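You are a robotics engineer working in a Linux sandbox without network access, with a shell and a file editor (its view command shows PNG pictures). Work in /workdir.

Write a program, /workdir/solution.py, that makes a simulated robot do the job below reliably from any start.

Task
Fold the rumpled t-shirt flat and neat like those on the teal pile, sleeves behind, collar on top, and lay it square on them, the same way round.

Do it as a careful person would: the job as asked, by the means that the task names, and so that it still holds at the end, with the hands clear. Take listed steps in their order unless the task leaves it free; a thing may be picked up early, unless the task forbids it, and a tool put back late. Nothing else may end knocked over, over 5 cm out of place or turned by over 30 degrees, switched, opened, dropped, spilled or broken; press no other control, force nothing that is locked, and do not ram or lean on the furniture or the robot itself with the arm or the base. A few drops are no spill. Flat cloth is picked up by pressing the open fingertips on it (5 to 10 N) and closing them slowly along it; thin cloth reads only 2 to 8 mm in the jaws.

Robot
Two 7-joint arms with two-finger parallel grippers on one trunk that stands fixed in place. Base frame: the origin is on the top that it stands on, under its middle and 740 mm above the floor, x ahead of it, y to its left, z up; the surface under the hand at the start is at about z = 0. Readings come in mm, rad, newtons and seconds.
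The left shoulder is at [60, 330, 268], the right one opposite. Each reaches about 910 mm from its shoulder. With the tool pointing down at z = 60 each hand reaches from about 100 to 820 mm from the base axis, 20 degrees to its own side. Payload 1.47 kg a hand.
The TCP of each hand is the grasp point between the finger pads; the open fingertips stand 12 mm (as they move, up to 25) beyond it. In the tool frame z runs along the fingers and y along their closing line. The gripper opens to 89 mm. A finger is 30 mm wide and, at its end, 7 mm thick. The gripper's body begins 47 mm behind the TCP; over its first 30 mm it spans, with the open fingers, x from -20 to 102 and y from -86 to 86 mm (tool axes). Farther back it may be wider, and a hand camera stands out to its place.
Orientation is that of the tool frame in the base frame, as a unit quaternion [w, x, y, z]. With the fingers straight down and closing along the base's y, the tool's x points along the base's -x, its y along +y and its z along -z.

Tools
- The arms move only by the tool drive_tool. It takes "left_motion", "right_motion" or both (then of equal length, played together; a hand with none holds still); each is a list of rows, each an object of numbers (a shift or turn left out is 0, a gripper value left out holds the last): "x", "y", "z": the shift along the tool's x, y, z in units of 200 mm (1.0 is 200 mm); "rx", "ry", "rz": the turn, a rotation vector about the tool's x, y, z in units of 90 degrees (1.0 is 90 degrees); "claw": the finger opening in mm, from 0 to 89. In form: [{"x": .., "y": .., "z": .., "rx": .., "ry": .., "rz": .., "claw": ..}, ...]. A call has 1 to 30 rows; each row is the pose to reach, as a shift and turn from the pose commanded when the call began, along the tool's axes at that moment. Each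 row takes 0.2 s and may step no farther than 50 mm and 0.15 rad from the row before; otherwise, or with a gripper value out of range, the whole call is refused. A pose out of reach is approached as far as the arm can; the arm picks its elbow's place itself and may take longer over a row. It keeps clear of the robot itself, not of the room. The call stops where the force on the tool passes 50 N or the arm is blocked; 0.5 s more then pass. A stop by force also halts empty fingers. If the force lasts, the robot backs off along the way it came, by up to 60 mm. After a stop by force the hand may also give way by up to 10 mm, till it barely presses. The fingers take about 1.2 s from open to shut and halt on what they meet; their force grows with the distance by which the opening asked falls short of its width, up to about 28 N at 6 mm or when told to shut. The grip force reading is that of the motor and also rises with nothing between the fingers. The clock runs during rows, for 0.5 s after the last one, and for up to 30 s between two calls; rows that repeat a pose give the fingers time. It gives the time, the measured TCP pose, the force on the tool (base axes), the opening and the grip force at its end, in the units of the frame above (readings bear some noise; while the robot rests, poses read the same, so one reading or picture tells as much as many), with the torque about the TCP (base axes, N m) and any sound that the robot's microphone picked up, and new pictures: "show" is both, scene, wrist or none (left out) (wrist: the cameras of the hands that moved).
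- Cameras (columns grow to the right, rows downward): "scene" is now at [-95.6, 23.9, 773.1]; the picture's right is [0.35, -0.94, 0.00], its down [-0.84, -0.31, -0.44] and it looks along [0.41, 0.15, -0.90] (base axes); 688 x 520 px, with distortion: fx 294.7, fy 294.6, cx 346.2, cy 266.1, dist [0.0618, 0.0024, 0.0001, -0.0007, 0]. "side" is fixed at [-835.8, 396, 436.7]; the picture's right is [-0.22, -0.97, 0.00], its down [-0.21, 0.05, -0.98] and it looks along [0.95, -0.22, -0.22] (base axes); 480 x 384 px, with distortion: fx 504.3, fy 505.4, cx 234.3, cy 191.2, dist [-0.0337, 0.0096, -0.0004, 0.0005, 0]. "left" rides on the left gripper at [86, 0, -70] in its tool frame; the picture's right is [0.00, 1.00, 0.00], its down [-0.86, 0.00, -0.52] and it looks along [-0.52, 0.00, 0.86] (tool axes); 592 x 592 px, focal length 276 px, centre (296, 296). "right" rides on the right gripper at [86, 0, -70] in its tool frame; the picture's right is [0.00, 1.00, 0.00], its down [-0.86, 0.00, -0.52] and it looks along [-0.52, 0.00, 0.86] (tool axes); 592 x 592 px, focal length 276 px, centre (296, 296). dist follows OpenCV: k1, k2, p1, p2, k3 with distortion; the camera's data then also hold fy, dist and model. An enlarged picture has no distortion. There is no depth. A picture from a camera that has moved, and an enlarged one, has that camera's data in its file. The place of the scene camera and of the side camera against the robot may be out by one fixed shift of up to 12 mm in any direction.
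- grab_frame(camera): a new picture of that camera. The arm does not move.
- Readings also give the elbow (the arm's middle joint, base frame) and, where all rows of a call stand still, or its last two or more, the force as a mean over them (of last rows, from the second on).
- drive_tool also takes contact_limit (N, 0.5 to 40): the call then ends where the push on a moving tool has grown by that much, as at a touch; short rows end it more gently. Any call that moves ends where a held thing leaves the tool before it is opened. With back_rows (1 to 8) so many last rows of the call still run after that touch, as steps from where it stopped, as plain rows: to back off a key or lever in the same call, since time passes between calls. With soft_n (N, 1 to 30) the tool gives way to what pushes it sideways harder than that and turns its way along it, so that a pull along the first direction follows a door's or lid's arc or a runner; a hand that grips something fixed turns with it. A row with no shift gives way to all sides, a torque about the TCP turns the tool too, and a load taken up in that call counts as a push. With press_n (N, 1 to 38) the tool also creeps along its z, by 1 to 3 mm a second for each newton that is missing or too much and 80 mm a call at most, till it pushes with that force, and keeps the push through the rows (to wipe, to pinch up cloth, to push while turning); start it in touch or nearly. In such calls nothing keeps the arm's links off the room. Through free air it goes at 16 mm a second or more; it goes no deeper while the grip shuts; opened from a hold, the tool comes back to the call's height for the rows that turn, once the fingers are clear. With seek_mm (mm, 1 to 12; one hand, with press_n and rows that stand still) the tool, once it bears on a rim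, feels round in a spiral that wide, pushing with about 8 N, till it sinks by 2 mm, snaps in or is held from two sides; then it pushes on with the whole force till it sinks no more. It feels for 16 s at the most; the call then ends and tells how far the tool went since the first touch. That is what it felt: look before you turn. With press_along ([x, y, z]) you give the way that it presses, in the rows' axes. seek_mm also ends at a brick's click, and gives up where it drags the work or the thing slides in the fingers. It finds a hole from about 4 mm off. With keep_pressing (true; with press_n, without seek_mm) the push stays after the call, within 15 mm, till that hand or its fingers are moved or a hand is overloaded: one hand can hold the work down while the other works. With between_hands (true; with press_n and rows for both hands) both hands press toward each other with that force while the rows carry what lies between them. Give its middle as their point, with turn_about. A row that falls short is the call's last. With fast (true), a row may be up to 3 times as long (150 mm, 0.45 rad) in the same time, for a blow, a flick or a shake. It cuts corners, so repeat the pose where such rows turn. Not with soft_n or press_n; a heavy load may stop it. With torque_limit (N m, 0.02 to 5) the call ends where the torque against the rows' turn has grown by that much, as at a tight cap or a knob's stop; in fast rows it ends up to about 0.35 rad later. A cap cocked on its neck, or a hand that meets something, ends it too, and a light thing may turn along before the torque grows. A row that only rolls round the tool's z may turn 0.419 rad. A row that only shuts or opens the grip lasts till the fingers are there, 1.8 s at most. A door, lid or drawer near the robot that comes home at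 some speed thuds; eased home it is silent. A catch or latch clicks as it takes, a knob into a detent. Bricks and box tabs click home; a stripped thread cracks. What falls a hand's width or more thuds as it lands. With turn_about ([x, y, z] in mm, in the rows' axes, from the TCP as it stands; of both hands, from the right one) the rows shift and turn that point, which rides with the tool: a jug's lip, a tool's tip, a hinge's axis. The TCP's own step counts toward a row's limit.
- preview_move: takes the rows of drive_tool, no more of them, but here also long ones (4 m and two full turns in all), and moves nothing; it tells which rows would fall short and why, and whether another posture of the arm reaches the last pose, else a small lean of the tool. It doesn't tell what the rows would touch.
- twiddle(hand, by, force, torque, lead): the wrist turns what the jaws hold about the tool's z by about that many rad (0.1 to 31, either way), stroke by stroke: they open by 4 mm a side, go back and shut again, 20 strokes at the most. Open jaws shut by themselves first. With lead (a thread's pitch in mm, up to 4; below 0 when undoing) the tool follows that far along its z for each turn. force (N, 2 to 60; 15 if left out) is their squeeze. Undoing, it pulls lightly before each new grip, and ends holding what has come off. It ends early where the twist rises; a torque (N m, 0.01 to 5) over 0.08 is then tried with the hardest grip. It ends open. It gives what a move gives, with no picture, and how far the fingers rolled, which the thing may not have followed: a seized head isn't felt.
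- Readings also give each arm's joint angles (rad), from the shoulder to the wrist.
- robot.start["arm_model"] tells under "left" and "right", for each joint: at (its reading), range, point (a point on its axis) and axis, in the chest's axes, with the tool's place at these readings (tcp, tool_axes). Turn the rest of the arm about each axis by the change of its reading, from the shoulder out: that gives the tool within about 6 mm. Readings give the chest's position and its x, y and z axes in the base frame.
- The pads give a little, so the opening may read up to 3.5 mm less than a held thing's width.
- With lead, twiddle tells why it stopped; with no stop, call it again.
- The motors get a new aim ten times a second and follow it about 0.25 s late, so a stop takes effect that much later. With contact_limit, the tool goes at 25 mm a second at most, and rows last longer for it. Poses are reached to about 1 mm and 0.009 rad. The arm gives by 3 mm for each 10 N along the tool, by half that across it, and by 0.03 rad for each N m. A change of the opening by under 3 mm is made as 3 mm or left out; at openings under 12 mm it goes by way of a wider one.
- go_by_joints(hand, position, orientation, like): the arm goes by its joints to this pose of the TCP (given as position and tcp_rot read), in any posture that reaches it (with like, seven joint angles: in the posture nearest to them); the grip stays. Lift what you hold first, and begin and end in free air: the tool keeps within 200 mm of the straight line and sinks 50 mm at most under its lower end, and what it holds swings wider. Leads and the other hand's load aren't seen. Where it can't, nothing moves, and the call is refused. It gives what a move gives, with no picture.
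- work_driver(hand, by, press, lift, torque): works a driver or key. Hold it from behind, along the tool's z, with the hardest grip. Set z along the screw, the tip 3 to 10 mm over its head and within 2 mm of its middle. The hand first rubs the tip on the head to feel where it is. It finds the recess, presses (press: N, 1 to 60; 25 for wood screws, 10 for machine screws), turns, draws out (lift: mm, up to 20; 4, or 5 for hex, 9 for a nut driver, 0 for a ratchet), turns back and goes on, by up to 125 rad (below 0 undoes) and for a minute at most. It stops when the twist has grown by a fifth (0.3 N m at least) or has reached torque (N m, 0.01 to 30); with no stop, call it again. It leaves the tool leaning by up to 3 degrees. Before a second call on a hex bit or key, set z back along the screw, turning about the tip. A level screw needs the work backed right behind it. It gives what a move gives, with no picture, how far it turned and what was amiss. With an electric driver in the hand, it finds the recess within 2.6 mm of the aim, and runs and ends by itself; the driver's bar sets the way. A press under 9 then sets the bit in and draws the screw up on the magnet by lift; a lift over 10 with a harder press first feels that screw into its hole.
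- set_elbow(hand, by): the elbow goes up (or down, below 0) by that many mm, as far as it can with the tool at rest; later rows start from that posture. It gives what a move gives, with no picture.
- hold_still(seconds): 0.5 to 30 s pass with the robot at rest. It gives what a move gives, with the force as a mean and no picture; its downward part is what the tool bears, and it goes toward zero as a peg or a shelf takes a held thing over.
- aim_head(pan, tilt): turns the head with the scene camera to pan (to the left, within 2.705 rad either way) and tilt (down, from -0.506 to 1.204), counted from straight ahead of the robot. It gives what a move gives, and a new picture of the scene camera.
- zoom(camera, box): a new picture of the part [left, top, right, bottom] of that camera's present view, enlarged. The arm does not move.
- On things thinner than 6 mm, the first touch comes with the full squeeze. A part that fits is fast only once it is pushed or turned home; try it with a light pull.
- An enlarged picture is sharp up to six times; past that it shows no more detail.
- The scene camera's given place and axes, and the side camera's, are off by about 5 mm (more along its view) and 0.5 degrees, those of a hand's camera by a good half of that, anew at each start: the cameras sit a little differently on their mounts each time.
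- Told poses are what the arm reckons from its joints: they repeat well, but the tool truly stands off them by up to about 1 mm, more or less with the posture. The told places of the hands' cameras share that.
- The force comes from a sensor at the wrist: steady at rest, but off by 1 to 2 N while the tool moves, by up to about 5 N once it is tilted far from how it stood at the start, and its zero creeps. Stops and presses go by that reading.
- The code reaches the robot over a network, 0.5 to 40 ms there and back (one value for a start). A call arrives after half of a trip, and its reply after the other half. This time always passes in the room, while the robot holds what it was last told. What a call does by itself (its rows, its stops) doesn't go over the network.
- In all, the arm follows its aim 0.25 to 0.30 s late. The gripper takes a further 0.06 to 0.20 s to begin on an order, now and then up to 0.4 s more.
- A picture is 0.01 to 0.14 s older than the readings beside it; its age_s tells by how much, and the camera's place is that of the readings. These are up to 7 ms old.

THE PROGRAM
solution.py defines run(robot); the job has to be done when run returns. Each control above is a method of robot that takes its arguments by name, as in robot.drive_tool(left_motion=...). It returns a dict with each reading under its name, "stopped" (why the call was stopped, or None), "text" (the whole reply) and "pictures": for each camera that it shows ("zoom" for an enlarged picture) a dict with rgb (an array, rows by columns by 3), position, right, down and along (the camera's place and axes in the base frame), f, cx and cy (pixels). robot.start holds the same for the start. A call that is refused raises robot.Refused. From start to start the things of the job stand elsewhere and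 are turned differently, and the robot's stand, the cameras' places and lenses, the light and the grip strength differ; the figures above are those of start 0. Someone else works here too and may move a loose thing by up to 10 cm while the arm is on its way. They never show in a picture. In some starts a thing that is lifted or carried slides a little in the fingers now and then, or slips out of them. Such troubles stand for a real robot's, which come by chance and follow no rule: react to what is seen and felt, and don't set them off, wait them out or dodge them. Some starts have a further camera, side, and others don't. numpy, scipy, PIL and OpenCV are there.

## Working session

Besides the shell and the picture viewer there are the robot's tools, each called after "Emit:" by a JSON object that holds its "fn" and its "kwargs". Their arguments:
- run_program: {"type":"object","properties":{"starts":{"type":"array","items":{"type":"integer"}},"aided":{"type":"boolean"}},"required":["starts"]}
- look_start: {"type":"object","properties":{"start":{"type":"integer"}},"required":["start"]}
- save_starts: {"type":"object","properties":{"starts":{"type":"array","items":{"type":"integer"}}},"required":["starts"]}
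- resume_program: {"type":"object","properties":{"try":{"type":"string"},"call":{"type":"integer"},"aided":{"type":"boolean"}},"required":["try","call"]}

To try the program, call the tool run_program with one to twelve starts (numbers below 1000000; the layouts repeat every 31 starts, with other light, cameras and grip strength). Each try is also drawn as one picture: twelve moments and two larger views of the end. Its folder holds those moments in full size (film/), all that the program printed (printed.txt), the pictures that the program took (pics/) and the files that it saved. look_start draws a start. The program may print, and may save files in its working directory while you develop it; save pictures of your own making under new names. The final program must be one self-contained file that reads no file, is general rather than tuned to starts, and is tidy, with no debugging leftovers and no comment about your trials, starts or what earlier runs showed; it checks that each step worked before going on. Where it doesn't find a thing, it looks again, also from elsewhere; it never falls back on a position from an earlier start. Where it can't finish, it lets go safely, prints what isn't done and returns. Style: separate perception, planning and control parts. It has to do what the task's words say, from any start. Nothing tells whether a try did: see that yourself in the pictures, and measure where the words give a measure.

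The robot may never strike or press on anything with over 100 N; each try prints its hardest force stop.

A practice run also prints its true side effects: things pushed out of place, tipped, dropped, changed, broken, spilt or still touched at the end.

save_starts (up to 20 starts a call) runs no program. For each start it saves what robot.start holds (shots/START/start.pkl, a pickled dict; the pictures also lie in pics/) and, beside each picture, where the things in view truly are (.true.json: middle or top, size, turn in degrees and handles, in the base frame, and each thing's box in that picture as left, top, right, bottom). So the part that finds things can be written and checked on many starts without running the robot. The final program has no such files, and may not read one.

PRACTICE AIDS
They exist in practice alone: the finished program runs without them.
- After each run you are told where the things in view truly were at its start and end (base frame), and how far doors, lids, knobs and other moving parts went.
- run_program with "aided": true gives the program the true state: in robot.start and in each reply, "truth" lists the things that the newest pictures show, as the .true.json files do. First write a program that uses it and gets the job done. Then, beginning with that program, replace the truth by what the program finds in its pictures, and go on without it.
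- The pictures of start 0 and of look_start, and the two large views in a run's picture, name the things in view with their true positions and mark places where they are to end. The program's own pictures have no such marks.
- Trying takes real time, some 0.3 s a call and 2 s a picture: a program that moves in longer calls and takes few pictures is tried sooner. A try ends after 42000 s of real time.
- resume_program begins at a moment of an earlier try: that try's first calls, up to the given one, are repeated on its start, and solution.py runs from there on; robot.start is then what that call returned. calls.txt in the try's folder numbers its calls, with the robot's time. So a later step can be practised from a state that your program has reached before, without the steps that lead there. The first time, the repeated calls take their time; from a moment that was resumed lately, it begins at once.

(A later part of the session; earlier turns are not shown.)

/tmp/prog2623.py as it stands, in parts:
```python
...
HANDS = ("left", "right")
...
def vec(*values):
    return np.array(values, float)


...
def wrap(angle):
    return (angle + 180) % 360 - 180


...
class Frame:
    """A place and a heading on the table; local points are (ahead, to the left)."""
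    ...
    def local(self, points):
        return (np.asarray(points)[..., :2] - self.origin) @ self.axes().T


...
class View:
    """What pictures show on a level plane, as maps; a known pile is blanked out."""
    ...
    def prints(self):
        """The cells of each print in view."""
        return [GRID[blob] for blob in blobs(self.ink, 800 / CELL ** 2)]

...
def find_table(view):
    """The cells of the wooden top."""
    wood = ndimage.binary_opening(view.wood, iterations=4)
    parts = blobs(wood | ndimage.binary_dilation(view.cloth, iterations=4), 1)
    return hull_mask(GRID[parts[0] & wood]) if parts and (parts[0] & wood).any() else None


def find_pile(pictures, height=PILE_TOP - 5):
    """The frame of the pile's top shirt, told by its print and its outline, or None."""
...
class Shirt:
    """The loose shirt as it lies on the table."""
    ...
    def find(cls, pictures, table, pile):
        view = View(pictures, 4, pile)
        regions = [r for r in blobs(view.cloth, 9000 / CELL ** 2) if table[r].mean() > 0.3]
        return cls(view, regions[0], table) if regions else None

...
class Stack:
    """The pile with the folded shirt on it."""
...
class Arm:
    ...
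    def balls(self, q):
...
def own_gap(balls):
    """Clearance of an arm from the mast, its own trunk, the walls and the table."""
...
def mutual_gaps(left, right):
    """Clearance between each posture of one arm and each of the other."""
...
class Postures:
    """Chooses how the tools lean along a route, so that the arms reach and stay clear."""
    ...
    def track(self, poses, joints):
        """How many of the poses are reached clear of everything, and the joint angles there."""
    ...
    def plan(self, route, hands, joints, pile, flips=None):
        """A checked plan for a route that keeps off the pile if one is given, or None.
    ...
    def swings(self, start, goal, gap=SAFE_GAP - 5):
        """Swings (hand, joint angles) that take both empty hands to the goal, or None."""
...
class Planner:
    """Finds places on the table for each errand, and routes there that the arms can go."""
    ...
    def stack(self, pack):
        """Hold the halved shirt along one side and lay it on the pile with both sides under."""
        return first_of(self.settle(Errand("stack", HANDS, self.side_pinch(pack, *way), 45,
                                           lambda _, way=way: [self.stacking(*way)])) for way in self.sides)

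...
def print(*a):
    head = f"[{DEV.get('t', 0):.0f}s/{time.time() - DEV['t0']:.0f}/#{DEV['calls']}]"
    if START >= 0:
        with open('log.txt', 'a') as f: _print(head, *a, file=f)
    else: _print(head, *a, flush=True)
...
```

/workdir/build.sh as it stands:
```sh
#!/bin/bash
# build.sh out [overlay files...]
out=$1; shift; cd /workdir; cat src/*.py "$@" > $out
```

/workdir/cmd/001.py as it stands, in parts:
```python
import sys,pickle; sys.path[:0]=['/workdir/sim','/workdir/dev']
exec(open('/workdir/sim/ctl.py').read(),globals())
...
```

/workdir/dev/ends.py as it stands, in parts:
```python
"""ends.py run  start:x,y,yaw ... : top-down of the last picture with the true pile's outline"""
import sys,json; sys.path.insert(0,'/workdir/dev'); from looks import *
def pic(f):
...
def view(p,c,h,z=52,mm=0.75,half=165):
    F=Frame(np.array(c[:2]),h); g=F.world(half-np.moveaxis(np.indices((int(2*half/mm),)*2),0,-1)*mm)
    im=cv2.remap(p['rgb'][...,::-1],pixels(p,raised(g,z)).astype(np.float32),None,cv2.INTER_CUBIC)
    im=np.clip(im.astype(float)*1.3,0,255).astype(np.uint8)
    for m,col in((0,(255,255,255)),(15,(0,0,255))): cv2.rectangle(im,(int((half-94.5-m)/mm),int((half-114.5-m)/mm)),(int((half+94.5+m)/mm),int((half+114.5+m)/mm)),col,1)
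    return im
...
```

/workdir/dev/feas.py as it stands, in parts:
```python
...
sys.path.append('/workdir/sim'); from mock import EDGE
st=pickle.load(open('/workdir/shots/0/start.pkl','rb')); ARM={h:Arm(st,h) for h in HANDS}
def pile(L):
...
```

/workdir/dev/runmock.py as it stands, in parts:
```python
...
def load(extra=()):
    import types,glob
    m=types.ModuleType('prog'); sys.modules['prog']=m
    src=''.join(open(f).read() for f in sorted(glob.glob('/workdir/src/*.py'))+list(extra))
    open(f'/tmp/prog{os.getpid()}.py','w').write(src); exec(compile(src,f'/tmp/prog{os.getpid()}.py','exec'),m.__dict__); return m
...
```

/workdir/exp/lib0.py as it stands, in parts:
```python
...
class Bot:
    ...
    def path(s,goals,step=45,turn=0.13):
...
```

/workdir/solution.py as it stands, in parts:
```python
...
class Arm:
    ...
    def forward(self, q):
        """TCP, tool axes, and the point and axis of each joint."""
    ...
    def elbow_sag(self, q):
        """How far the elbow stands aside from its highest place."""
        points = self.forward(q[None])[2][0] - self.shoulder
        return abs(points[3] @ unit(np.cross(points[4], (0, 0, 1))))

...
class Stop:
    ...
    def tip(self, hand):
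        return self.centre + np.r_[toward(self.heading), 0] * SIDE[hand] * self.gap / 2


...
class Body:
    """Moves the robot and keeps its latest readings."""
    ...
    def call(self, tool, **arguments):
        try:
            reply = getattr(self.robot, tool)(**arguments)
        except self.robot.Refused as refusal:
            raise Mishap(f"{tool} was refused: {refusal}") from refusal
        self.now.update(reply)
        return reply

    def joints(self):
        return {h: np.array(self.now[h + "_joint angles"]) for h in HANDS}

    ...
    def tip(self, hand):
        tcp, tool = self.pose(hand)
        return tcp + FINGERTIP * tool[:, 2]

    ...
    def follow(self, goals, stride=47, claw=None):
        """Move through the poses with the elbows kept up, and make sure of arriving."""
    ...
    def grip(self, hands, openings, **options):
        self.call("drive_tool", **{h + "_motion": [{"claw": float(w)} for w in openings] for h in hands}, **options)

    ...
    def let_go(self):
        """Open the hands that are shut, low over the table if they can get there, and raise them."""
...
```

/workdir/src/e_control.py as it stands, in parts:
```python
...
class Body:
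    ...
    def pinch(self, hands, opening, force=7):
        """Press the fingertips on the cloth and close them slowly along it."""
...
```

View /workdir/view/a.png

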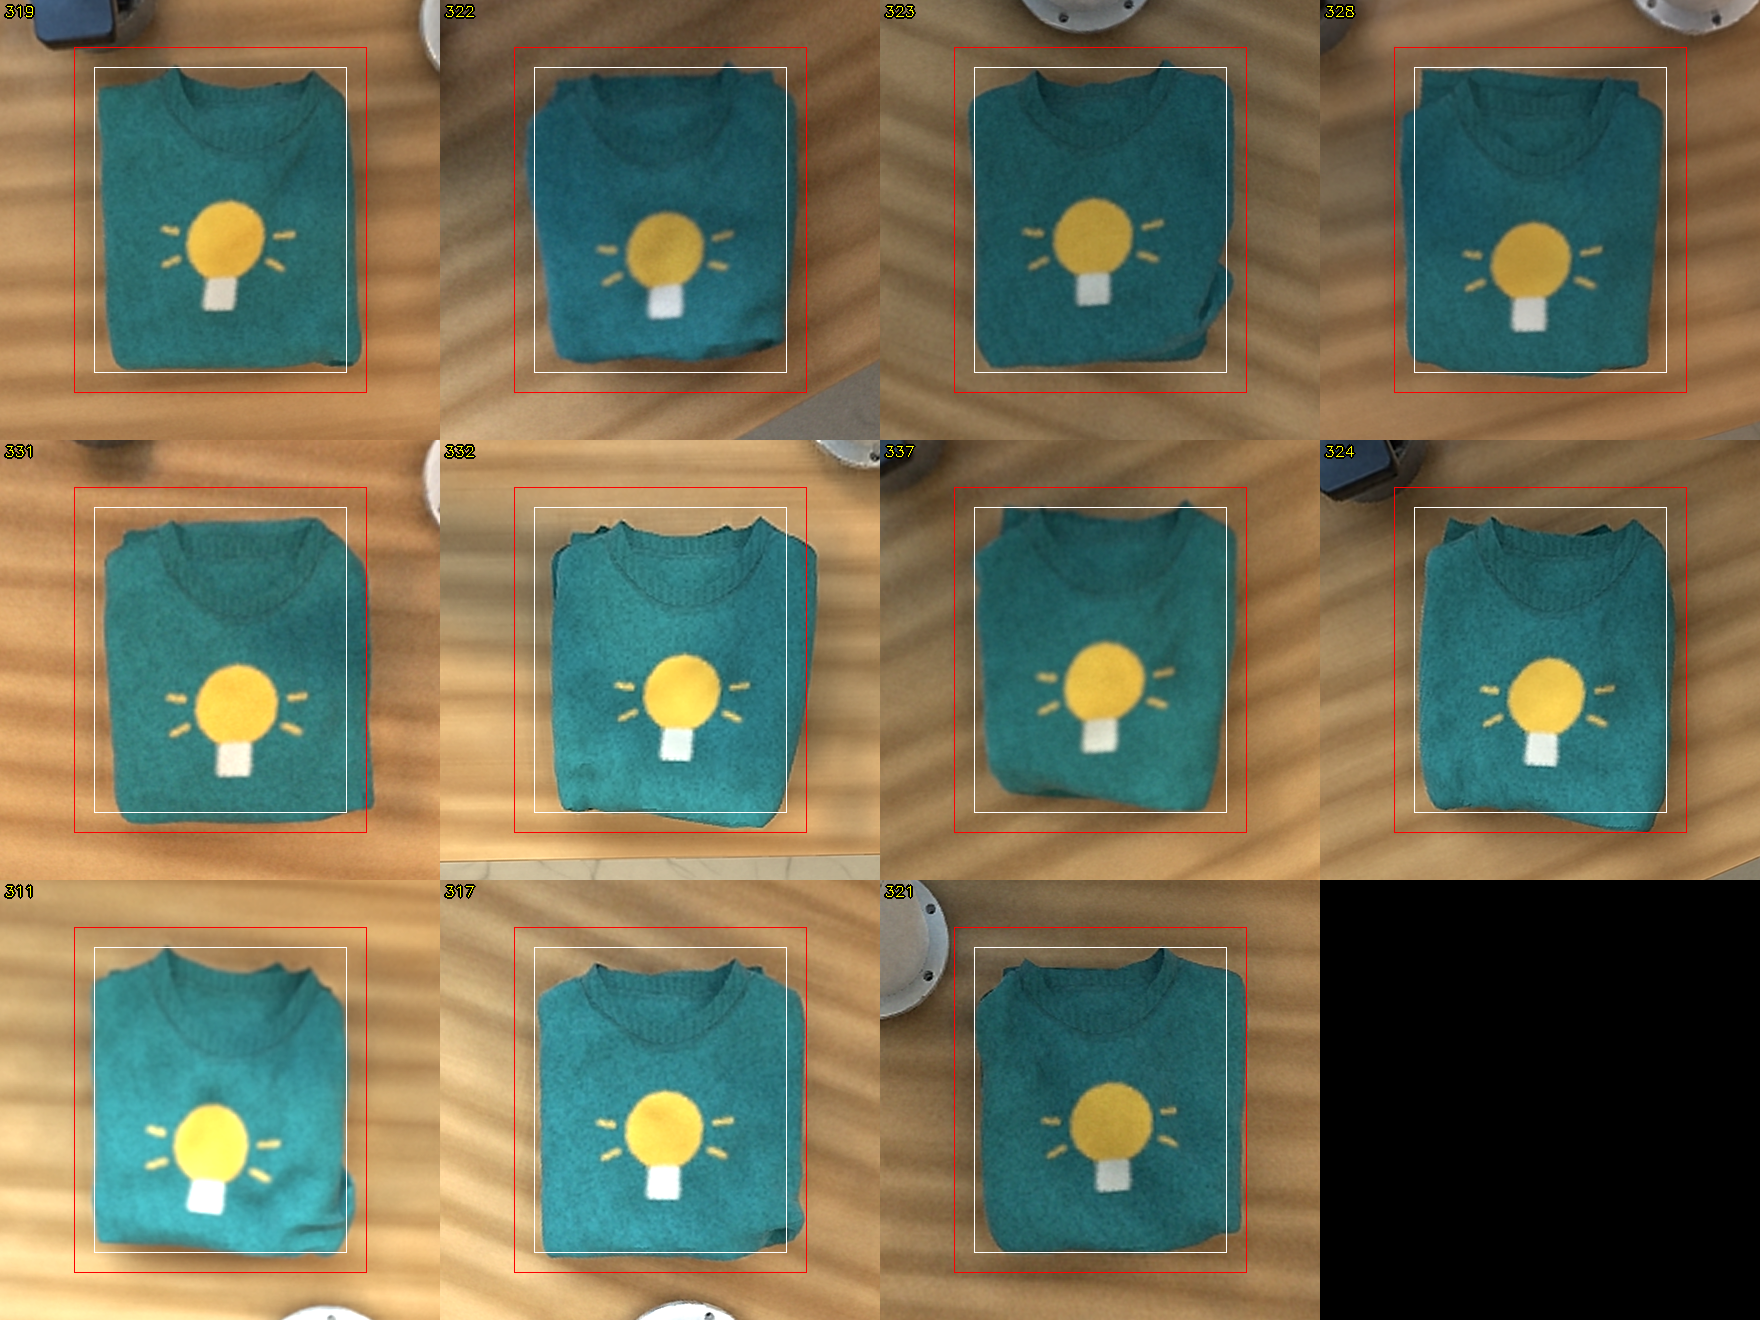

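```bash
cd /workdir; for s in 337 324; do echo == $s; ls runs/019_start$s/pics/*.png | xargs -n1 basename | tr '\n' ' '; echo; sed -n 68,135p runs/019_start$s/calls.txt | awk '{printf "%s:%s:%s ",$1,$2,substr($4,1,5)}'; echo; done; grep -h "went wrong" runs/01[678]*/log.txt
```

```text
== 337
000_left.png 000_right.png 000_scene.png 000_side.png 005_left.png 009_right.png 015_left.png 019_left.png 023_right.png 026_right.png 046_right.png 052_left.png 053_right.png 079_right.png 084_left.png 085_right.png 092_scene.png 123_right.png 132_right.png 136_left.png 137_right.png 182_right.png 188_left.png 192_left.png 193_right.png 289_left.png 
68:155.2:drive 69:159.5:drive 70:161.3:drive 71:162.0:drive 72:163.2:aim_h 73:166.2:drive 74:168.1:drive 75:168.9:set_e 76:169.7:drive 77:170.5:set_e 78:171.7:drive 79:172.5:set_e 80:173.4:drive 81:174.2:set_e 82:175.0:drive 83:175.8:set_e 84:176.9:drive 85:177.7:drive 86:179.2:drive 87:180.4:drive 88:181.2:set_e 89:182.1:drive 90:182.9:set_e 91:183.6:drive 92:184.5:set_e 93:185.2:drive 94:186.1:set_e 95:188.7:go_by 96:190.4:go_by 97:192.1:go_by 98:193.8:go_by 99:195.3:drive 100:195.3:grab_ 101:228.0:go_by 102:230.1:drive 103:232.4:go_by 104:234.9:go_by 105:242.1:go_by 106:242.1:grab_ 107:247.7:go_by 108:249.8:go_by 109:251.8:go_by 110:251.8:grab_ 111:251.9:grab_ 112:254.0:drive 113:259.0:drive 114:262.3:drive 115:263.5:drive 116:264.9:drive 117:265.9:drive 118:267.5:drive 119:268.3:set_e 120:269.0:drive 121:269.9:set_e 122:270.8:drive 123:271.6:set_e 124:273.1:drive 125:274.0:set_e 126:274.7:drive 127:275.7:set_e 128:276.7:drive 129:277.6:set_e 130:278.4:drive 131:279.4:set_e 132:280.9:drive 133:281.8:set_e 134:283.1:drive 135:283.9:drive 
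== 324
000_left.png 000_right.png 000_scene.png 000_side.png 005_left.png 009_right.png 015_left.png 019_left.png 023_right.png 026_right.png 041_right.png 047_left.png 048_right.png 069_right.png 075_left.png 076_right.png 084_scene.png 102_right.png 110_right.png 115_left.png 116_right.png 194_left.png 196_left.png 201_left.png 202_right.png 279_left.png 
68:178.4:drive 69:179.7:drive 70:181.1:drive 71:182.0:set_e 72:182.8:drive 73:183.6:set_e 74:184.4:drive 75:186.5:go_by 76:189.0:go_by 77:190.7:go_by 78:192.3:go_by 79:193.9:drive 80:193.9:grab_ 81:227.3:go_by 82:229.4:drive 83:232.1:go_by 84:234.7:go_by 85:235.6:go_by 86:235.6:grab_ 87:245.5:go_by 88:248.1:go_by 89:250.2:go_by 90:250.2:grab_ 91:250.2:grab_ 92:252.4:drive 93:260.9:drive 94:263.2:drive 95:264.9:drive 96:265.7:set_e 97:266.6:drive 98:267.5:set_e 99:268.5:drive 100:269.5:set_e 101:270.4:drive 102:271.4:set_e 103:272.2:drive 104:273.1:set_e 105:273.9:drive 106:274.8:set_e 107:275.6:drive 108:276.6:set_e 109:277.4:drive 110:278.3:set_e 111:279.8:drive 112:280.9:set_e 113:281.7:drive 114:282.6:set_e 115:283.5:drive 116:284.3:set_e 117:285.3:drive 118:286.1:set_e 119:287.0:drive 120:287.9:set_e 121:288.8:drive 122:289.7:set_e 123:290.4:drive 124:291.3:set_e 125:292.2:drive 126:293.1:set_e 127:294.4:drive 128:295.6:drive 129:296.4:set_e 130:297.3:set_e 131:298.0:drive 132:298.9:set_e 133:299.8:set_e 134:301.5:drive 135:302.4:set_e 
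[520s/9255/#227] A step went wrong: an arm fell short
[504s/10245/#269] A step went wrong: a hand has no cloth
[586s/11412/#312] A step went wrong: there is no way to lay the shirt down
[188s/3242/#89] A step went wrong: the shirt has been moved
[222s/3322/#89] A step went wrong: there is no way to lay the shirt down
[377s/6668/#157] A step went wrong: an arm fell short
[410s/7114/#172] A step went wrong: there is no way to lay the shirt down
[583s/9732/#250] A step went wrong: a hand has no cloth
[138s/3541/#59] A step went wrong: a hand has no cloth
[565s/10994/#263] A step went wrong: an arm fell short
```

View /workdir/runs/019_start324/film.png

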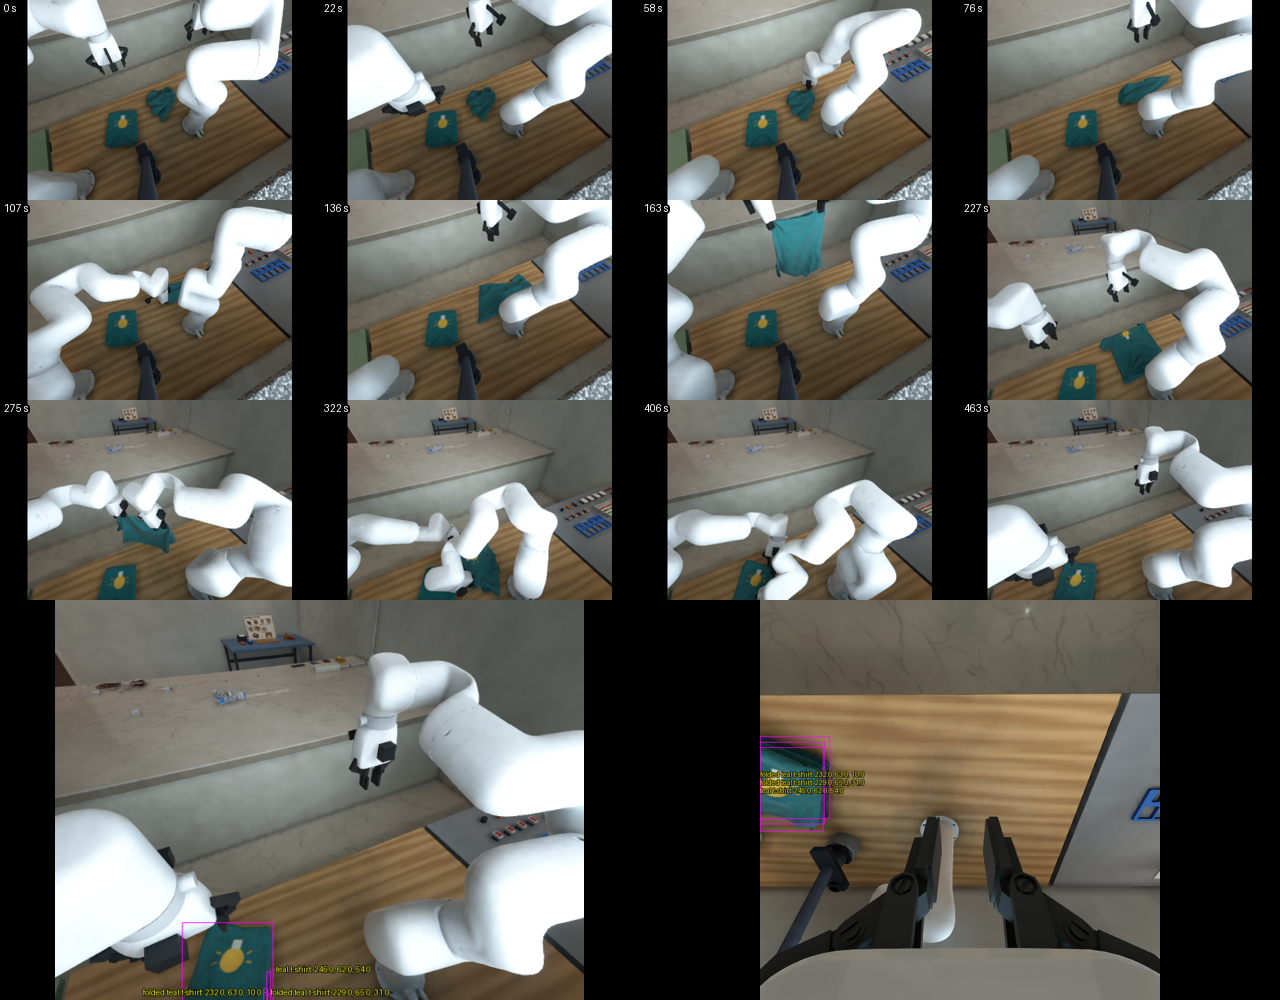

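```bash
cd /workdir; cat > dev/replay.py <<'E'
import sys,json; sys.path.insert(0,'/workdir/dev'); from ends import *
sys.path.insert(0,'/workdir/sim'); from mock import EDGE,YMID
st=pickle.load(open('/workdir/shots/0/start.pkl','rb')); PS=Postures(st)
def pics(run,s): return sorted(glob.glob(f'/workdir/runs/{run}_start{s}/pics/*.png'))
def table_of(run,s):
    fs=[f for f in pics(run,s) if not os.path.basename(f).startswith('000')][:2]; return find_table(View([pic(f) for f in fs],0))
def stack_of(run,s,back=0):
    """pile and pack pictures are the two before the last left/right pair"""
    fs=pics(run,s); k=max(i for i in range(len(fs)-1) if 'left' in fs[i] and 'right' in fs[i+1] and int(os.path.basename(fs[i+1])[:3])==int(os.path.basename(fs[i])[:3])+1)
    table=table_of(run,s); pile=find_pile([pic(fs[k-1])]); shirt=Shirt.find([pic(fs[k-2])],table,pile)
    packs=[p for p in (shirt.pack(h) for h in range(0,360,15)) if p]
    return table,pile,packs[len(packs)//2] if packs else None,shirt
E
cat > /tmp/r1.py <<'E'
import sys; sys.path.insert(0,'/workdir/dev'); from replay import *
table,pile,pack,shirt=stack_of('019',312); print(pile,pack)
P=Planner(PS,table,pile); print(P.sides); e=P.stack(pack)
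print(e.pinch,e.plan.flips)
j=e.plan.first
for leg in e.plan.legs:
    for pose in leg:
        n,j=PS.track([pose],j); b=[PS.arms[h].balls(j[h][None]) for h in HANDS]
        print(n,*[f"{(pose[h][0]+25*pose[h][1][:,2]).round()} {pose[h][1][:,2].round(2)} {j[h].round(2)}" for h in ('right',)],f'{own_gap(b[0])[0]:.0f} {own_gap(b[1])[0]:.0f} {mutual_gaps(*b)[0,0]:.0f}', (pose['left'][0]+25*pose['left'][1][:,2]).round(),pose['left'][1][:,2].round(2))
    print()
print(PS.swings(j,PS.rest))
print(PS.arms['right'].limits)
pickle.dump((j,e.plan.legs),open('/tmp/j312.pkl','wb'))
E
python /tmp/r1.py
```

```text
Frame(origin=array([317.46860987, 350.44245142]), heading=np.float64(-179.10000000000002)) Frame(origin=array([321.93962047,  10.92670826]), heading=np.float64(1.2658157811582669))
[('right', 1)]
Stop(centre=array([293.95778828, 100.33038306,   0.        ]), heading=np.float64(181.26581578115827), gap=np.int64(140), roll=(0, 0, 0), pitch=(-24, 0, 24)) {'left': 1, 'right': 0}
1 [394. 103. 170.] [-0.2  -0.26 -0.94] [ 0.91  0.62 -0.    1.24  0.    1.61 -2.22] 96 130 53 [194.  98. 170.] [ 0.2   0.26 -0.94]

1 [364. 102.  70.] [-0.4  -0.25 -0.88] [ 0.85  0.77  0.04  1.3   0.13  1.53 -2.26] 96 112 53 [224.  99.  70.] [ 0.4   0.25 -0.88]

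1 [364. 102.  15.] [-0.41 -0.01 -0.91] [ 0.75  0.68  0.1   1.64  0.26  1.13 -2.48] 50 88 24 [224.  99.  15.] [ 0.41  0.01 -0.91]

1 [364. 102. 120.] [-0.41  0.23 -0.88] [ 0.61  0.4   0.17  1.81  0.45  1.13 -2.68] 69 109 33 [224.  99. 120.] [ 0.41  0.01 -0.91]
1 [364. 102. 225.] [-0.42  0.45 -0.79] [ 0.49  0.19  0.19  1.86  0.67  1.22 -2.87] 70 108 53 [224.  99. 225.] [ 0.41  0.01 -0.91]
1 [364. 102. 330.] [-0.42  0.45 -0.79] [ 0.48  0.14  0.19  1.64  0.63  1.45 -2.72] 71 108 53 [224.  99. 330.] [ 0.41  0.01 -0.91]

1 [364.  96. 343.] [-0.1   0.76 -0.65] [ 0.47 -0.24  0.18  2.16  1.    0.97 -2.73] 63 107 23 [237. 154. 343.] [ 0.11  0.24 -0.97]
1 [352.  95. 356.] [ 0.35  0.82 -0.46] [ 1.02 -0.45  0.03  2.48  1.41  0.11 -2.79] 36 79 29 [263. 203. 356.] [-0.13  0.16 -0.98]
1 [331. 105. 369.] [ 0.62  0.37 -0.69] [ 0.9  -0.4   0.22  2.28 -0.58  0.64 -0.4 ] 96 72 59 [298. 241. 369.] [-0.49 -0.12 -0.87]
1 [307. 129. 383.] [ 0.52  0.1  -0.85] [ 0.87 -0.12  0.4   1.81 -0.47  1.2  -0.03] 108 114 76 [336. 266. 383.] [-0.52 -0.1  -0.85]
1 [285. 166. 396.] [ 0.44  0.18 -0.88] [ 0.87 -0.05  0.43  1.68 -0.39  1.21  0.41] 96 127 53 [371. 277. 396.] [-0.44 -0.18 -0.88]
1 [272. 214. 409.] [ 0.26  0.39 -0.88] [ 0.84 -0.03  0.4   1.67 -0.12  1.02  0.87] 118 132 53 [397. 277. 409.] [-0.26 -0.39 -0.88]
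1 [272. 269. 422.] [ 0.4   0.65 -0.65] [ 0.8  -0.08  0.46  1.91 -0.34  0.47  1.66] 117 122 62 [412. 271. 422.] [-0.21 -0.   -0.98]

1 [272. 269. 422.] [ 0.4   0.65 -0.65] [ 0.8  -0.08  0.46  1.91 -0.34  0.47  1.66] 117 122 62 [412. 271. 422.] [-0.21 -0.   -0.98]

1 [271. 289. 372.] [ 0.4   0.65 -0.65] [ 0.79  0.02  0.48  1.95 -0.54  0.37  1.84] 62 133 53 [411. 291. 372.] [-0.41  0.23 -0.88]

1 [270. 374. 287.] [ 0.4   0.65 -0.65] [ 0.93  0.39  0.42  1.69 -1.01  0.39  2.23] 62 130 33 [410. 376. 287.] [-0.41  0.45 -0.79]
1 [269. 459. 202.] [-0.01  0.87 -0.5 ] [ 0.76  0.89  0.66  1.52 -0.34 -0.09  1.3 ] 64 134 23 [409. 461. 202.] [-0.41  0.45 -0.79]

1 [270. 369. 134.] [-0.01  0.87 -0.5 ] [ 0.87  0.75  0.22  1.8  -0.91 -0.5   1.98] 63 131 50 [410. 371. 134.] [-0.41  0.23 -0.88]

1 [272. 279.  56.] [ 0.4   0.46 -0.79] [ 1.21  0.53 -0.    1.94 -1.37  0.22  2.61] 62 105 33 [412. 281.  56.] [-0.41  0.23 -0.88]

1 [272. 259. 111.] [ 0.4   0.24 -0.88] [ 1.09  0.42  0.24  1.9  -0.8   0.61  1.95] 61 127 33 [412. 261. 111.] [-0.41  0.45 -0.79]

1 [232. 278. 222.] [ 0.2   0.26 -0.94] [ 0.97  0.32  0.43  1.71 -0.37  0.87  1.57] 76 129 49 [452. 282. 222.] [-0.21  0.25 -0.94]

[('left', array([-2.15270213e-01, -4.64150162e-01,  1.92654926e-12,  1.95890393e+00,
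       -1.00184563e-04,  1.64669333e+00, -2.15296778e-01])), ('right', array([ 9.70607826e-01, -4.54349947e-01,  8.91431872e-07,  2.21549942e+00,
       -2.28292837e-01,  1.33953718e+00,  1.05853846e+00])), ('right', array([ 4.29179262e-01, -6.14342674e-01,  2.64374454e-07,  2.19168796e+00,
       -1.14694339e-01,  1.54931653e+00,  4.67053897e-01])), ('right', array([-2.15496682e-01, -4.64153789e-01, -1.08616261e-12,  1.95890121e+00,
        1.18781347e-04,  1.64676458e+00, -2.15493037e-01]))]
[[-3.05433  3.05433]
 [-2.02458  2.05949]
 [-3.05433  3.05433]
 [-0.05236  3.15905]
 [-3.05433  3.05433]
 [-1.65806  3.10669]
 [-3.05433  3.05433]]
```

```bash
cd /workdir; cat > /tmp/r2.py <<'E'
import sys; sys.path.insert(0,'/workdir/dev'); from replay import *
T={319:(202,82,84),322:(249,134,62),323:(264,410,108),328:(231,139,74),331:(225,112,93),332:(285,154,88),337:(248,76,63),324:(226,59,69),311:(290,-231,-88),317:(268,-238,-71)}
for s in map(int,sys.argv[1:]):
    table,pile,pack,shirt=stack_of('019',s); F=Frame(vec(*T[s][:2]),T[s][2]+90)
    P=Planner(PS,table,pile); e=P.stack(pack)
    side=e and np.sign(pack.local(e.pinch.centre)[1])
    S=Stack(pic(pics('019',s)[-1]),pile.origin); c=pile.local(S.cells)
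    mid=c[np.abs(c[:,0])<60]
    print(s,'pile err',F.local(pile.origin).round(1),round(wrap(pile.heading-F.heading),1),'side',side,'vs measured',c.min(0).round(),c.max(0).round(),'mid',mid[:,1].min().round(),mid[:,1].max().round(),'print',[pile.local(k.mean(0)).round() for k in S.view.prints()],'pack',pack.origin.round(),round(pack.heading),flush=True)
E
(python /tmp/r2.py 319 322 323 328 331 > /tmp/a.txt & python /tmp/r2.py 332 337 324 311 317 > /tmp/b.txt; wait); cat /tmp/a.txt /tmp/b.txt; grep -H "seen extent" runs/01[5678]*/log.txt | cut -c1-150
```

```text
319 pile err [1.4 0.3] 0.9 side 1.0 vs measured [-111. -103.] [112.  89.] mid -101.0 88.0 print [array([-16.,  -4.])] pack [ 358. -277.] 3
322 pile err [ 8.6 -0.6] 0.4 side 1.0 vs measured [-114. -102.] [107. 100.] mid -102.0 100.0 print [array([-31.,  -2.])] pack [ 347. -264.] 0
323 pile err [1.2 1.4] 0.6 side 1.0 vs measured [-110. -102.] [117.  96.] mid -102.0 95.0 print [array([-13.,   4.])] pack [315.  10.] 0
328 pile err [2.6 6.1] 0.4 side 1.0 vs measured [-120.  -98.] [110.  98.] mid -97.0 98.0 print [array([-33.,   1.])] pack [ 343. -249.] 1
331 pile err [-2.5 -1.1] 0.6 side 1.0 vs measured [-118. -111.] [106.  87.] mid -110.0 87.0 print [array([-31., -10.])] pack [ 336. -257.] -1
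332 pile err [ 0.3 -4.5] 0.5 side 1.0 vs measured [-122. -111.] [105.  86.] mid -111.0 86.0 print [array([-23., -12.])] pack [ 289. -168.] 331
337 pile err [ 5.4 -1.9] -0.6 side 1.0 vs measured [-118. -100.] [110.  95.] mid -99.0 94.0 print [array([-23.,  -1.])] pack [ 325. -237.] 316
324 pile err [-1.  -9.1] -1.2 side 1.0 vs measured [-128.  -98.] [107.  94.] mid -98.0 94.0 print [array([-27.,  -2.])] pack [ 318. -194.] 270
311 pile err [0.  1.5] 0.7 side 1.0 vs measured [-117. -101.] [112.  95.] mid -98.0 94.0 print [array([-33.,   5.])] pack [347. 108.] 180
317 pile err [0.8 3.3] 0.5 side 1.0 vs measured [-120. -111.] [103.  87.] mid -111.0 87.0 print [array([-23.,  -6.])] pack [319. 131.] 1
runs/016_start135/log.txt:[435s/7561/#201]    seen extent [-126.  -87.] [112.  97.] prints [array([-26.,  -2.])]
runs/016_start135/log.txt:[486s/8401/#229]    seen extent [-122.  -87.] [112.  95.] prints [array([-26.,  -4.])]
runs/016_start47/log.txt:[305s/6604/#158]    seen extent [-126. -104.] [116.  94.] prints [array([-20.,  -2.])]
runs/016_start47/log.txt:[350s/7418/#186]    seen extent [-126. -104.] [115.  94.] prints [array([-21.,  -3.])]
runs/016_start50/log.txt:[403s/8657/#211]    seen extent [-123. -105.] [111.  88.] prints [array([-10.,  -8.])]
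runs/016_start50/log.txt:[451s/9281/#235]    seen extent [-121. -105.] [111.  90.] prints [array([-10.,  -9.])]
runs/016_start56/log.txt:[292s/6223/#166]    seen extent [-116.  -97.] [107.  86.] prints [array([-25.,  -5.])]
runs/016_start56/log.txt:[344s/7170/#199]    seen extent [-114.  -97.] [107.  86.] prints [array([-26.,  -6.])]
runs/016_start61/log.txt:[329s/6926/#183]    seen extent [-141. -110.] [102.  96.] prints [array([-43.,  -1.])]
runs/016_start62/log.txt:[468s/9257/#238]    seen extent [-116. -105.] [119.  92.] prints [array([-23.,   2.])]
runs/016_start62/log.txt:[518s/9861/#261]    seen extent [-116. -106.] [118.  93.] prints [array([-23.,   3.])]
runs/017_start166/log.txt:[389s/7505/#213]    seen extent [-106.  -90.] [120. 102.] prints [array([-4., 14.])]
runs/017_start54/log.txt:[360s/7991/#194]    seen extent [-125. -105.] [115.  91.] prints [array([-21., -13.])]
runs/017_start65/log.txt:[399s/8724/#208]    seen extent [-116.  -95.] [115.  95.] prints [array([-22.,  -8.])]
runs/017_start66/log.txt:[369s/7832/#193]    seen extent [-117.  -98.] [126.  92.] prints [array([-8., -3.])]
runs/017_start68/log.txt:[387s/8104/#211]    seen extent [-117.  -97.] [107.  92.] prints [array([-19.,   1.])]
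runs/017_start69/log.txt:[464s/9009/#246]    seen extent [-107.  -98.] [108.  96.] prints [array([-17.,  -5.])]
runs/017_start76/log.txt:[521s/9789/#257]    seen extent [-126. -107.] [114.  99.] prints [array([-23.,  -3.])]
runs/017_start81/log.txt:[571s/10507/#311]    seen extent [-125. -110.] [106.  87.] prints [array([-30.,  -8.])]
runs/017_start88/log.txt:[410s/8527/#237]    seen extent [-116.  -95.] [118. 100.] prints [array([-22.,  -4.])]
runs/018_start100/log.txt:[717s/16051/#334]    seen extent [-119.  -88.] [114.  89.] prints [array([-11., -10.])]
runs/018_start112/log.txt:[590s/13754/#285]    seen extent [-114. -100.] [107.  93.] prints [array([-31.,   2.])]
runs/018_start119/log.txt:[608s/14042/#292]    seen extent [-143. -105.] [124. 101.] prints [array([-19.,  -2.])]
runs/018_start123/log.txt:[406s/9811/#217]    seen extent [-126. -105.] [108.  89.] prints [array([-24.,  -4.])]
runs/018_start150/log.txt:[463s/11803/#226]    seen extent [-116.  -98.] [115.  88.] prints [array([-28.,  -4.])]
runs/018_start63/log.txt:[377s/9669/#200]    seen extent [-130.  -92.] [100. 104.] prints [array([-34.,  13.])]
runs/018_start70/log.txt:[500s/10156/#237]    seen extent [-118. -100.] [115.  99.] prints [array([-24.,   7.])]
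runs/018_start93/log.txt:[389s/9190/#194]    seen extent [-112. -104.] [111.  93.] prints [array([-21.,   2.])]
runs/018_start98/log.txt:[434s/9278/#221]    seen extent [-115.  -89.] [119. 100.] prints [array([-19.,  -2.])]
```

Emit:
{"fn": "save_starts", "kwargs": {"starts": [312]}}

```text
shots/312: start.pkl, pics/000_scene.true.json, pics/000_right.true.json, pics/000_left.true.json, pics/000_side.true.json
```

```bash
cd /workdir; cat > /tmp/r3.py <<'E'
import sys; sys.path.insert(0,'/workdir/dev'); from replay import *
st=pickle.load(open('/workdir/shots/312/start.pkl','rb')); PS=Postures(st)
table,pile,pack,shirt=stack_of('019',312)
P=Planner(PS,table,pile); e=P.stack(pack)
legs=[[{h:(p[h][0].round(2).tolist(),p[h][1].round(5).tolist()) for h in HANDS} for p in leg] for leg in e.plan.legs[-8:]]
for leg in legs: print([(np.round(p['right'][0]).tolist(),np.round(p['right'][1],2)[:,2].tolist()) for p in leg][-1])
open('/workdir/dev/d312.py','w').write(f"\nMODEL={dict(arm_model=st['arm_model'])!r}\nMODEL['chest position']={st['chest position']!r}\nLEGS={legs!r}\nPILE=({pile.origin.tolist()},{float(pile.heading)})\n")
E
python /tmp/r3.py; head -c 300 dev/d312.py
cat > dev/x16.py <<'E'


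# ---- experiment 16
def run(robot):
    print(sorted(robot.start))
    PS = Postures(MODEL); robot.start.setdefault('pictures', {}).setdefault('scene', {'position': [-95, 0, 773]})
    body = Body(robot, PS); call = body.call
    def show(tag):
        j = body.joints(); b = [PS.arms[h].balls(j[h][None]) for h in HANDS]
        print(tag, body.now['t'], *[f"{h[0]} {body.tip(h).round()} {body.pose(h)[1][:, 2].round(2)} q={j[h].round(3).tolist()} sag {PS.arms[h].elbow_sag(j[h]):.0f}" for h in HANDS], f'gaps {own_gap(b[0])[0]:.0f} {own_gap(b[1])[0]:.0f} {mutual_gaps(*b)[0,0]:.0f}', flush=True)
    def logged(tool, **k):
        r = call(tool, **k); show(tool + str(k.get('hand', ''))); 
        print('      ', [l[:260] for l in r['text'].split('\n') if not l.startswith(('left_', 'right_', 'chest', 'head', 't:'))])
        return r
    body.call = logged; show('start')
    legs = [[{h: (np.array(p[h][0]), Rotation.from_matrix(p[h][1]).as_matrix()) for h in HANDS} for p in leg] for leg in LEGS]
    *lay, withdraw, rise = legs[-7:]
    try:
        for leg in lay: body.follow(leg, 28)
        body.grip(HANDS, [28]); body.follow(withdraw + rise, 30)
    except Mishap as m:
        print('MISHAP', m); body.let_go(); body.let_go()
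    print('swings', PS.swings(body.joints(), PS.rest, 3) is not None)
    for h in HANDS:
        tcp, tool = PS.arms[h].forward(PS.rest[h][None])[:2]
        try:
            body.call('go_by_joints', hand=h, position=tcp[0].tolist(), like=PS.rest[h].tolist(), orientation=np.roll(Rotation.from_matrix(tool[0]).as_quat(), 1).tolist())
        except Mishap as m: print(m)
E
./build.sh solution.py dev/d312.py dev/x16.py; python -c "import solution"
```

```text
([262.0, 252.0, 438.0], [0.4, 0.65, -0.65])
([262.0, 252.0, 438.0], [0.4, 0.65, -0.65])
([262.0, 272.0, 388.0], [0.4, 0.65, -0.65])
([269.0, 437.0, 214.0], [-0.01, 0.87, -0.5])
([271.0, 347.0, 146.0], [-0.01, 0.87, -0.5])
([262.0, 267.0, 76.0], [0.4, 0.46, -0.79])
([262.0, 253.0, 133.0], [0.4, 0.24, -0.88])
([226.0, 272.0, 246.0], [0.2, 0.26, -0.94])

MODEL={'arm_model': {'left': {'at': [0.98314, -0.4941, -0.70773, 2.2897, -0.33022, 1.25751, -2.69898], 'range': [[-3.05433, 3.05433], [-2.02458, 2.05949], [-3.05433, 3.05433], [-0.05236, 3.15905], [-3.05433, 3.05433], [-1.65806, 3.10669], [-3.05433, 3.05433]], 'point': [[60.0, 330.0, 0.0], [60.0, 3
```

Emit:
{"fn": "resume_program", "kwargs": {"try": "019_start312", "call": 151, "aided": false}}

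```text
start 312: the program ran to its end; ended at 335 s after 13 calls; force stops 0; side effects: none; picture: runs/021_start312/film.png
truly, at the start (base frame, mm): teal t-shirt middle [298.0, 14.0, 26.0], its own corners (two of the hem, then the upper outer ends) [[284.0, 27.0, 1.0], [293.0, -40.0, 1.0], [299.0, -81.0, 5.0], [266.0, 107.0, 1.0]], the middle of its top edge [253.0, -92.0, 1.0], 24% lying open; folded teal t-shirt middle [318.0, 348.0, 31.0], turned 90.0 degrees; folded teal t-shirt middle [320.0, 357.0, 10.0], turned 88.0 degrees
truly, at the end (base frame, mm): teal t-shirt middle [336.0, 355.0, 57.0], its own corners (two of the hem, then the upper outer ends) [[225.0, 321.0, 50.0], [278.0, 364.0, 43.0], [330.0, 331.0, 42.0], [301.0, 369.0, 61.0]], the middle of its top edge [231.0, 348.0, 49.0], 28% lying open; folded teal t-shirt middle [318.0, 348.0, 31.0], turned 90.0 degrees; folded teal t-shirt middle [320.0, 357.0, 10.0], turned 88.0 degrees
[272. 279.  57.] [ 0.4   0.47 -0.79] q=[1.562, 0.747, -0.155, 1.524, 2.454, -0.405, -0.995] sag 18 gaps 62 78 4
       ["left joints allow a turn about the tool's z of: [0.175, -4.363]", "right joints allow a turn about the tool's z of: [0.524, -2.443]"]
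drive_tool 325.3 l [412. 280.  56.] [-0.41  0.23 -0.88] q=[0.656, 0.283, -0.443, 2.169, -0.028, 1.183, -2.854] sag 30 r [272. 280.  56.] [ 0.39  0.47 -0.79] q=[1.56, 0.747, -0.154, 1.524, 2.454, -0.405, -0.995] sag 18 gaps 62 79 4
       ["left joints allow a turn about the tool's z of: [0.175, -4.363]", "right joints allow a turn about the tool's z of: [0.524, -2.443]"]
drive_tool 326.3 l [412. 271.  84.] [-0.41  0.34 -0.84] q=[0.773, 0.29, -0.49, 2.096, -0.091, 1.311, -2.728] sag 33 r [272. 275.  66.] [ 0.4   0.43 -0.81] q=[1.482, 0.75, -0.054, 1.457, 2.464, -0.515, -1.079] sag 6 gaps 60 89 3
       ['right hand out of reach, approached as far as the arm can: row 1 (row 1: the arm would meet the other arm; short by 18.0 mm and 0.087 rad)', "left joints allow a turn about the tool's z of: [0.175, -3.665]", "right joints allow a turn about the tool's z of: [0.0, -2.269]"]
MISHAP an arm fell short
drive_tool 327.7 l [412. 271. 113.] [-0.41  0.34 -0.84] q=[1.22, 0.347, -0.977, 2.073, 0.03, 1.379, -2.857] sag 69 r [272. 275.  94.] [ 0.4   0.43 -0.81] q=[1.442, 0.71, 0.0, 1.435, 2.473, -0.574, -1.122] sag 0 gaps 61 101 5
       ['right hand out of reach, approached as far as the arm can: row 1 (row 1: the arm would meet the other arm; short by 7.0 mm and 0.0 rad)', "left joints allow a turn about the tool's z of: [0.175, 0.0]", "right joints allow a turn about the tool's z of: [0.0, -0.698]"]
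drive_tool 328.5 l [412. 271. 141.] [-0.41  0.34 -0.84] q=[1.234, 0.286, -0.99, 2.037, -0.016, 1.454, -2.833] sag 58 r [272. 275. 100.] [ 0.4   0.43 -0.81] q=[1.433, 0.705, 0.012, 1.426, 2.475, -0.588, -1.134] sag 1 gaps 60 104 8
       ['right hand out of reach, approached as far as the arm can: row 1 (row 1: the arm would meet the other arm; short by 32.0 mm and 0.0 rad)', "left joints allow a turn about the tool's z of: [0.175, -0.349]", "right joints allow a turn about the tool's z of: [0.698, -2.269]"]
swings False
go_by_joints was refused: it found no way there; nothing moved
go_by_jointsright 334.7 l [412. 271. 141.] [-0.42  0.34 -0.84] q=[1.232, 0.29, -0.988, 2.035, -0.014, 1.456, -2.834] sag 59 r [ 380. -400.  385.] [ 0.  0. -1.] q=[-0.22, -0.464, 0.002, 1.96, 0.003, 1.644, -0.222] sag 0 gaps 60 50 370
       []
```

```bash
cd /workdir; grep -v "joints allow" runs/021_start312/printed.txt | cut -c1-330; grep "reach\|elbow" runs/021_start312/printed.txt | grep -v " q=" | cut -c1-300
```

```text
start 310.0 l [413. 270. 421.] [-0.21 -0.   -0.98] q=[0.665, -0.136, -0.463, 1.511, -0.016, 1.96, -2.92] sag 17 r [272. 270. 423.] [ 0.4   0.66 -0.64] q=[0.689, -0.082, 0.559, 1.915, -0.311, 0.461, 1.646] sag 12 gaps 115 120 61
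drive_tool 311.3 l [411. 292. 372.] [-0.41  0.23 -0.88] q=[0.66, 0.049, -0.45, 1.497, -0.138, 2.066, -2.906] sag 5 r [271. 288. 372.] [ 0.4   0.65 -0.65] q=[0.677, 0.017, 0.588, 1.944, -0.536, 0.379, 1.838] sag 2 gaps 63 136 53
drive_tool 314.5 l [409. 443. 219.] [-0.41  0.45 -0.79] q=[0.541, 0.01, -0.522, 2.046, -0.456, 1.576, -2.876] sag 1 r [270. 442. 219.] [ 0.07  0.84 -0.54] q=[0.74, 0.808, 0.607, 1.499, -1.019, 0.0, 2.011] sag 70 gaps 64 134 19
set_elbowright 317.0 l [409. 443. 219.] [-0.41  0.45 -0.79] q=[0.541, 0.012, -0.522, 2.046, -0.456, 1.576, -2.876] sag 2 r [270. 442. 220.] [ 0.07  0.84 -0.54] q=[1.145, 0.672, 0.293, 1.508, 0.969, -0.012, 0.325] sag 31 gaps 63 126 18
       ['right hand out of reach, approached as far as the arm can: row 1']
drive_tool 318.6 l [409. 461. 201.] [-0.41  0.45 -0.79] q=[0.513, 0.028, -0.543, 2.08, -0.464, 1.508, -2.902] sag 4 r [268. 459. 201.] [-0.01  0.87 -0.5 ] q=[0.976, 0.799, 0.538, 1.415, 1.016, -0.014, 0.122] sag 58 gaps 64 129 23
set_elbowright 319.7 l [409. 461. 201.] [-0.41  0.45 -0.79] q=[0.513, 0.028, -0.543, 2.08, -0.464, 1.508, -2.902] sag 4 r [269. 459. 201.] [-0.01  0.87 -0.5 ] q=[1.15, 0.761, 0.279, 1.365, 1.332, 0.103, -0.044] sag 29 gaps 64 126 24
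       ['right hand out of reach, approached as far as the arm can: row 1']
drive_tool 322.2 l [410. 372. 134.] [-0.41  0.23 -0.88] q=[0.515, 0.094, -0.487, 2.149, -0.187, 1.356, -2.967] sag 11 r [270. 368. 133.] [-0.01  0.87 -0.5 ] q=[0.946, 0.628, 0.387, 1.669, 2.15, 0.187, -0.941] sag 43 gaps 62 130 51
drive_tool 323.9 l [412. 280.  56.] [-0.41  0.23 -0.88] q=[0.658, 0.283, -0.443, 2.168, -0.028, 1.185, -2.854] sag 30 r [272. 279.  57.] [ 0.4   0.47 -0.79] q=[1.562, 0.747, -0.155, 1.524, 2.454, -0.405, -0.995] sag 18 gaps 62 78 4
drive_tool 325.3 l [412. 280.  56.] [-0.41  0.23 -0.88] q=[0.656, 0.283, -0.443, 2.169, -0.028, 1.183, -2.854] sag 30 r [272. 280.  56.] [ 0.39  0.47 -0.79] q=[1.56, 0.747, -0.154, 1.524, 2.454, -0.405, -0.995] sag 18 gaps 62 79 4
drive_tool 326.3 l [412. 271.  84.] [-0.41  0.34 -0.84] q=[0.773, 0.29, -0.49, 2.096, -0.091, 1.311, -2.728] sag 33 r [272. 275.  66.] [ 0.4   0.43 -0.81] q=[1.482, 0.75, -0.054, 1.457, 2.464, -0.515, -1.079] sag 6 gaps 60 89 3
MISHAP an arm fell short
drive_tool 327.7 l [412. 271. 113.] [-0.41  0.34 -0.84] q=[1.22, 0.347, -0.977, 2.073, 0.03, 1.379, -2.857] sag 69 r [272. 275.  94.] [ 0.4   0.43 -0.81] q=[1.442, 0.71, 0.0, 1.435, 2.473, -0.574, -1.122] sag 0 gaps 61 101 5
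drive_tool 328.5 l [412. 271. 141.] [-0.41  0.34 -0.84] q=[1.234, 0.286, -0.99, 2.037, -0.016, 1.454, -2.833] sag 58 r [272. 275. 100.] [ 0.4   0.43 -0.81] q=[1.433, 0.705, 0.012, 1.426, 2.475, -0.588, -1.134] sag 1 gaps 60 104 8
swings False
go_by_joints was refused: it found no way there; nothing moved
go_by_jointsright 334.7 l [412. 271. 141.] [-0.42  0.34 -0.84] q=[1.232, 0.29, -0.988, 2.035, -0.014, 1.456, -2.834] sag 59 r [ 380. -400.  385.] [ 0.  0. -1.] q=[-0.22, -0.464, 0.002, 1.96, 0.003, 1.644, -0.222] sag 0 gaps 60 50 370
       []
['arm_model', 'chest axes', 'chest position', 'head pan, tilt', "left joints allow a turn about the tool's z of", 'left_contact_force', 'left_elbow', 'left_finger_force', 'left_joint angles', 'left_opening', 'left_position', 'left_tcp_rot', 'left_torque', 'pictures', "right joints allow a turn about
       ['right hand out of reach, approached as far as the arm can: row 1']
       ['right hand out of reach, approached as far as the arm can: row 1']
       ['right hand out of reach, approached as far as the arm can: row 1 (row 1: the arm would meet the other arm; short by 18.0 mm and 0.087 rad)', "left joints allow a turn about the tool's z of: [0.175, -3.665]", "right joints allow a turn about the tool's z of: [0.0, -2.269]"]
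       ['right hand out of reach, approached as far as the arm can: row 1 (row 1: the arm would meet the other arm; short by 7.0 mm and 0.0 rad)', "left joints allow a turn about the tool's z of: [0.175, 0.0]", "right joints allow a turn about the tool's z of: [0.0, -0.698]"]
       ['right hand out of reach, approached as far as the arm can: row 1 (row 1: the arm would meet the other arm; short by 32.0 mm and 0.0 rad)', "left joints allow a turn about the tool's z of: [0.175, -0.349]", "right joints allow a turn about the tool's z of: [0.698, -2.269]"]
```

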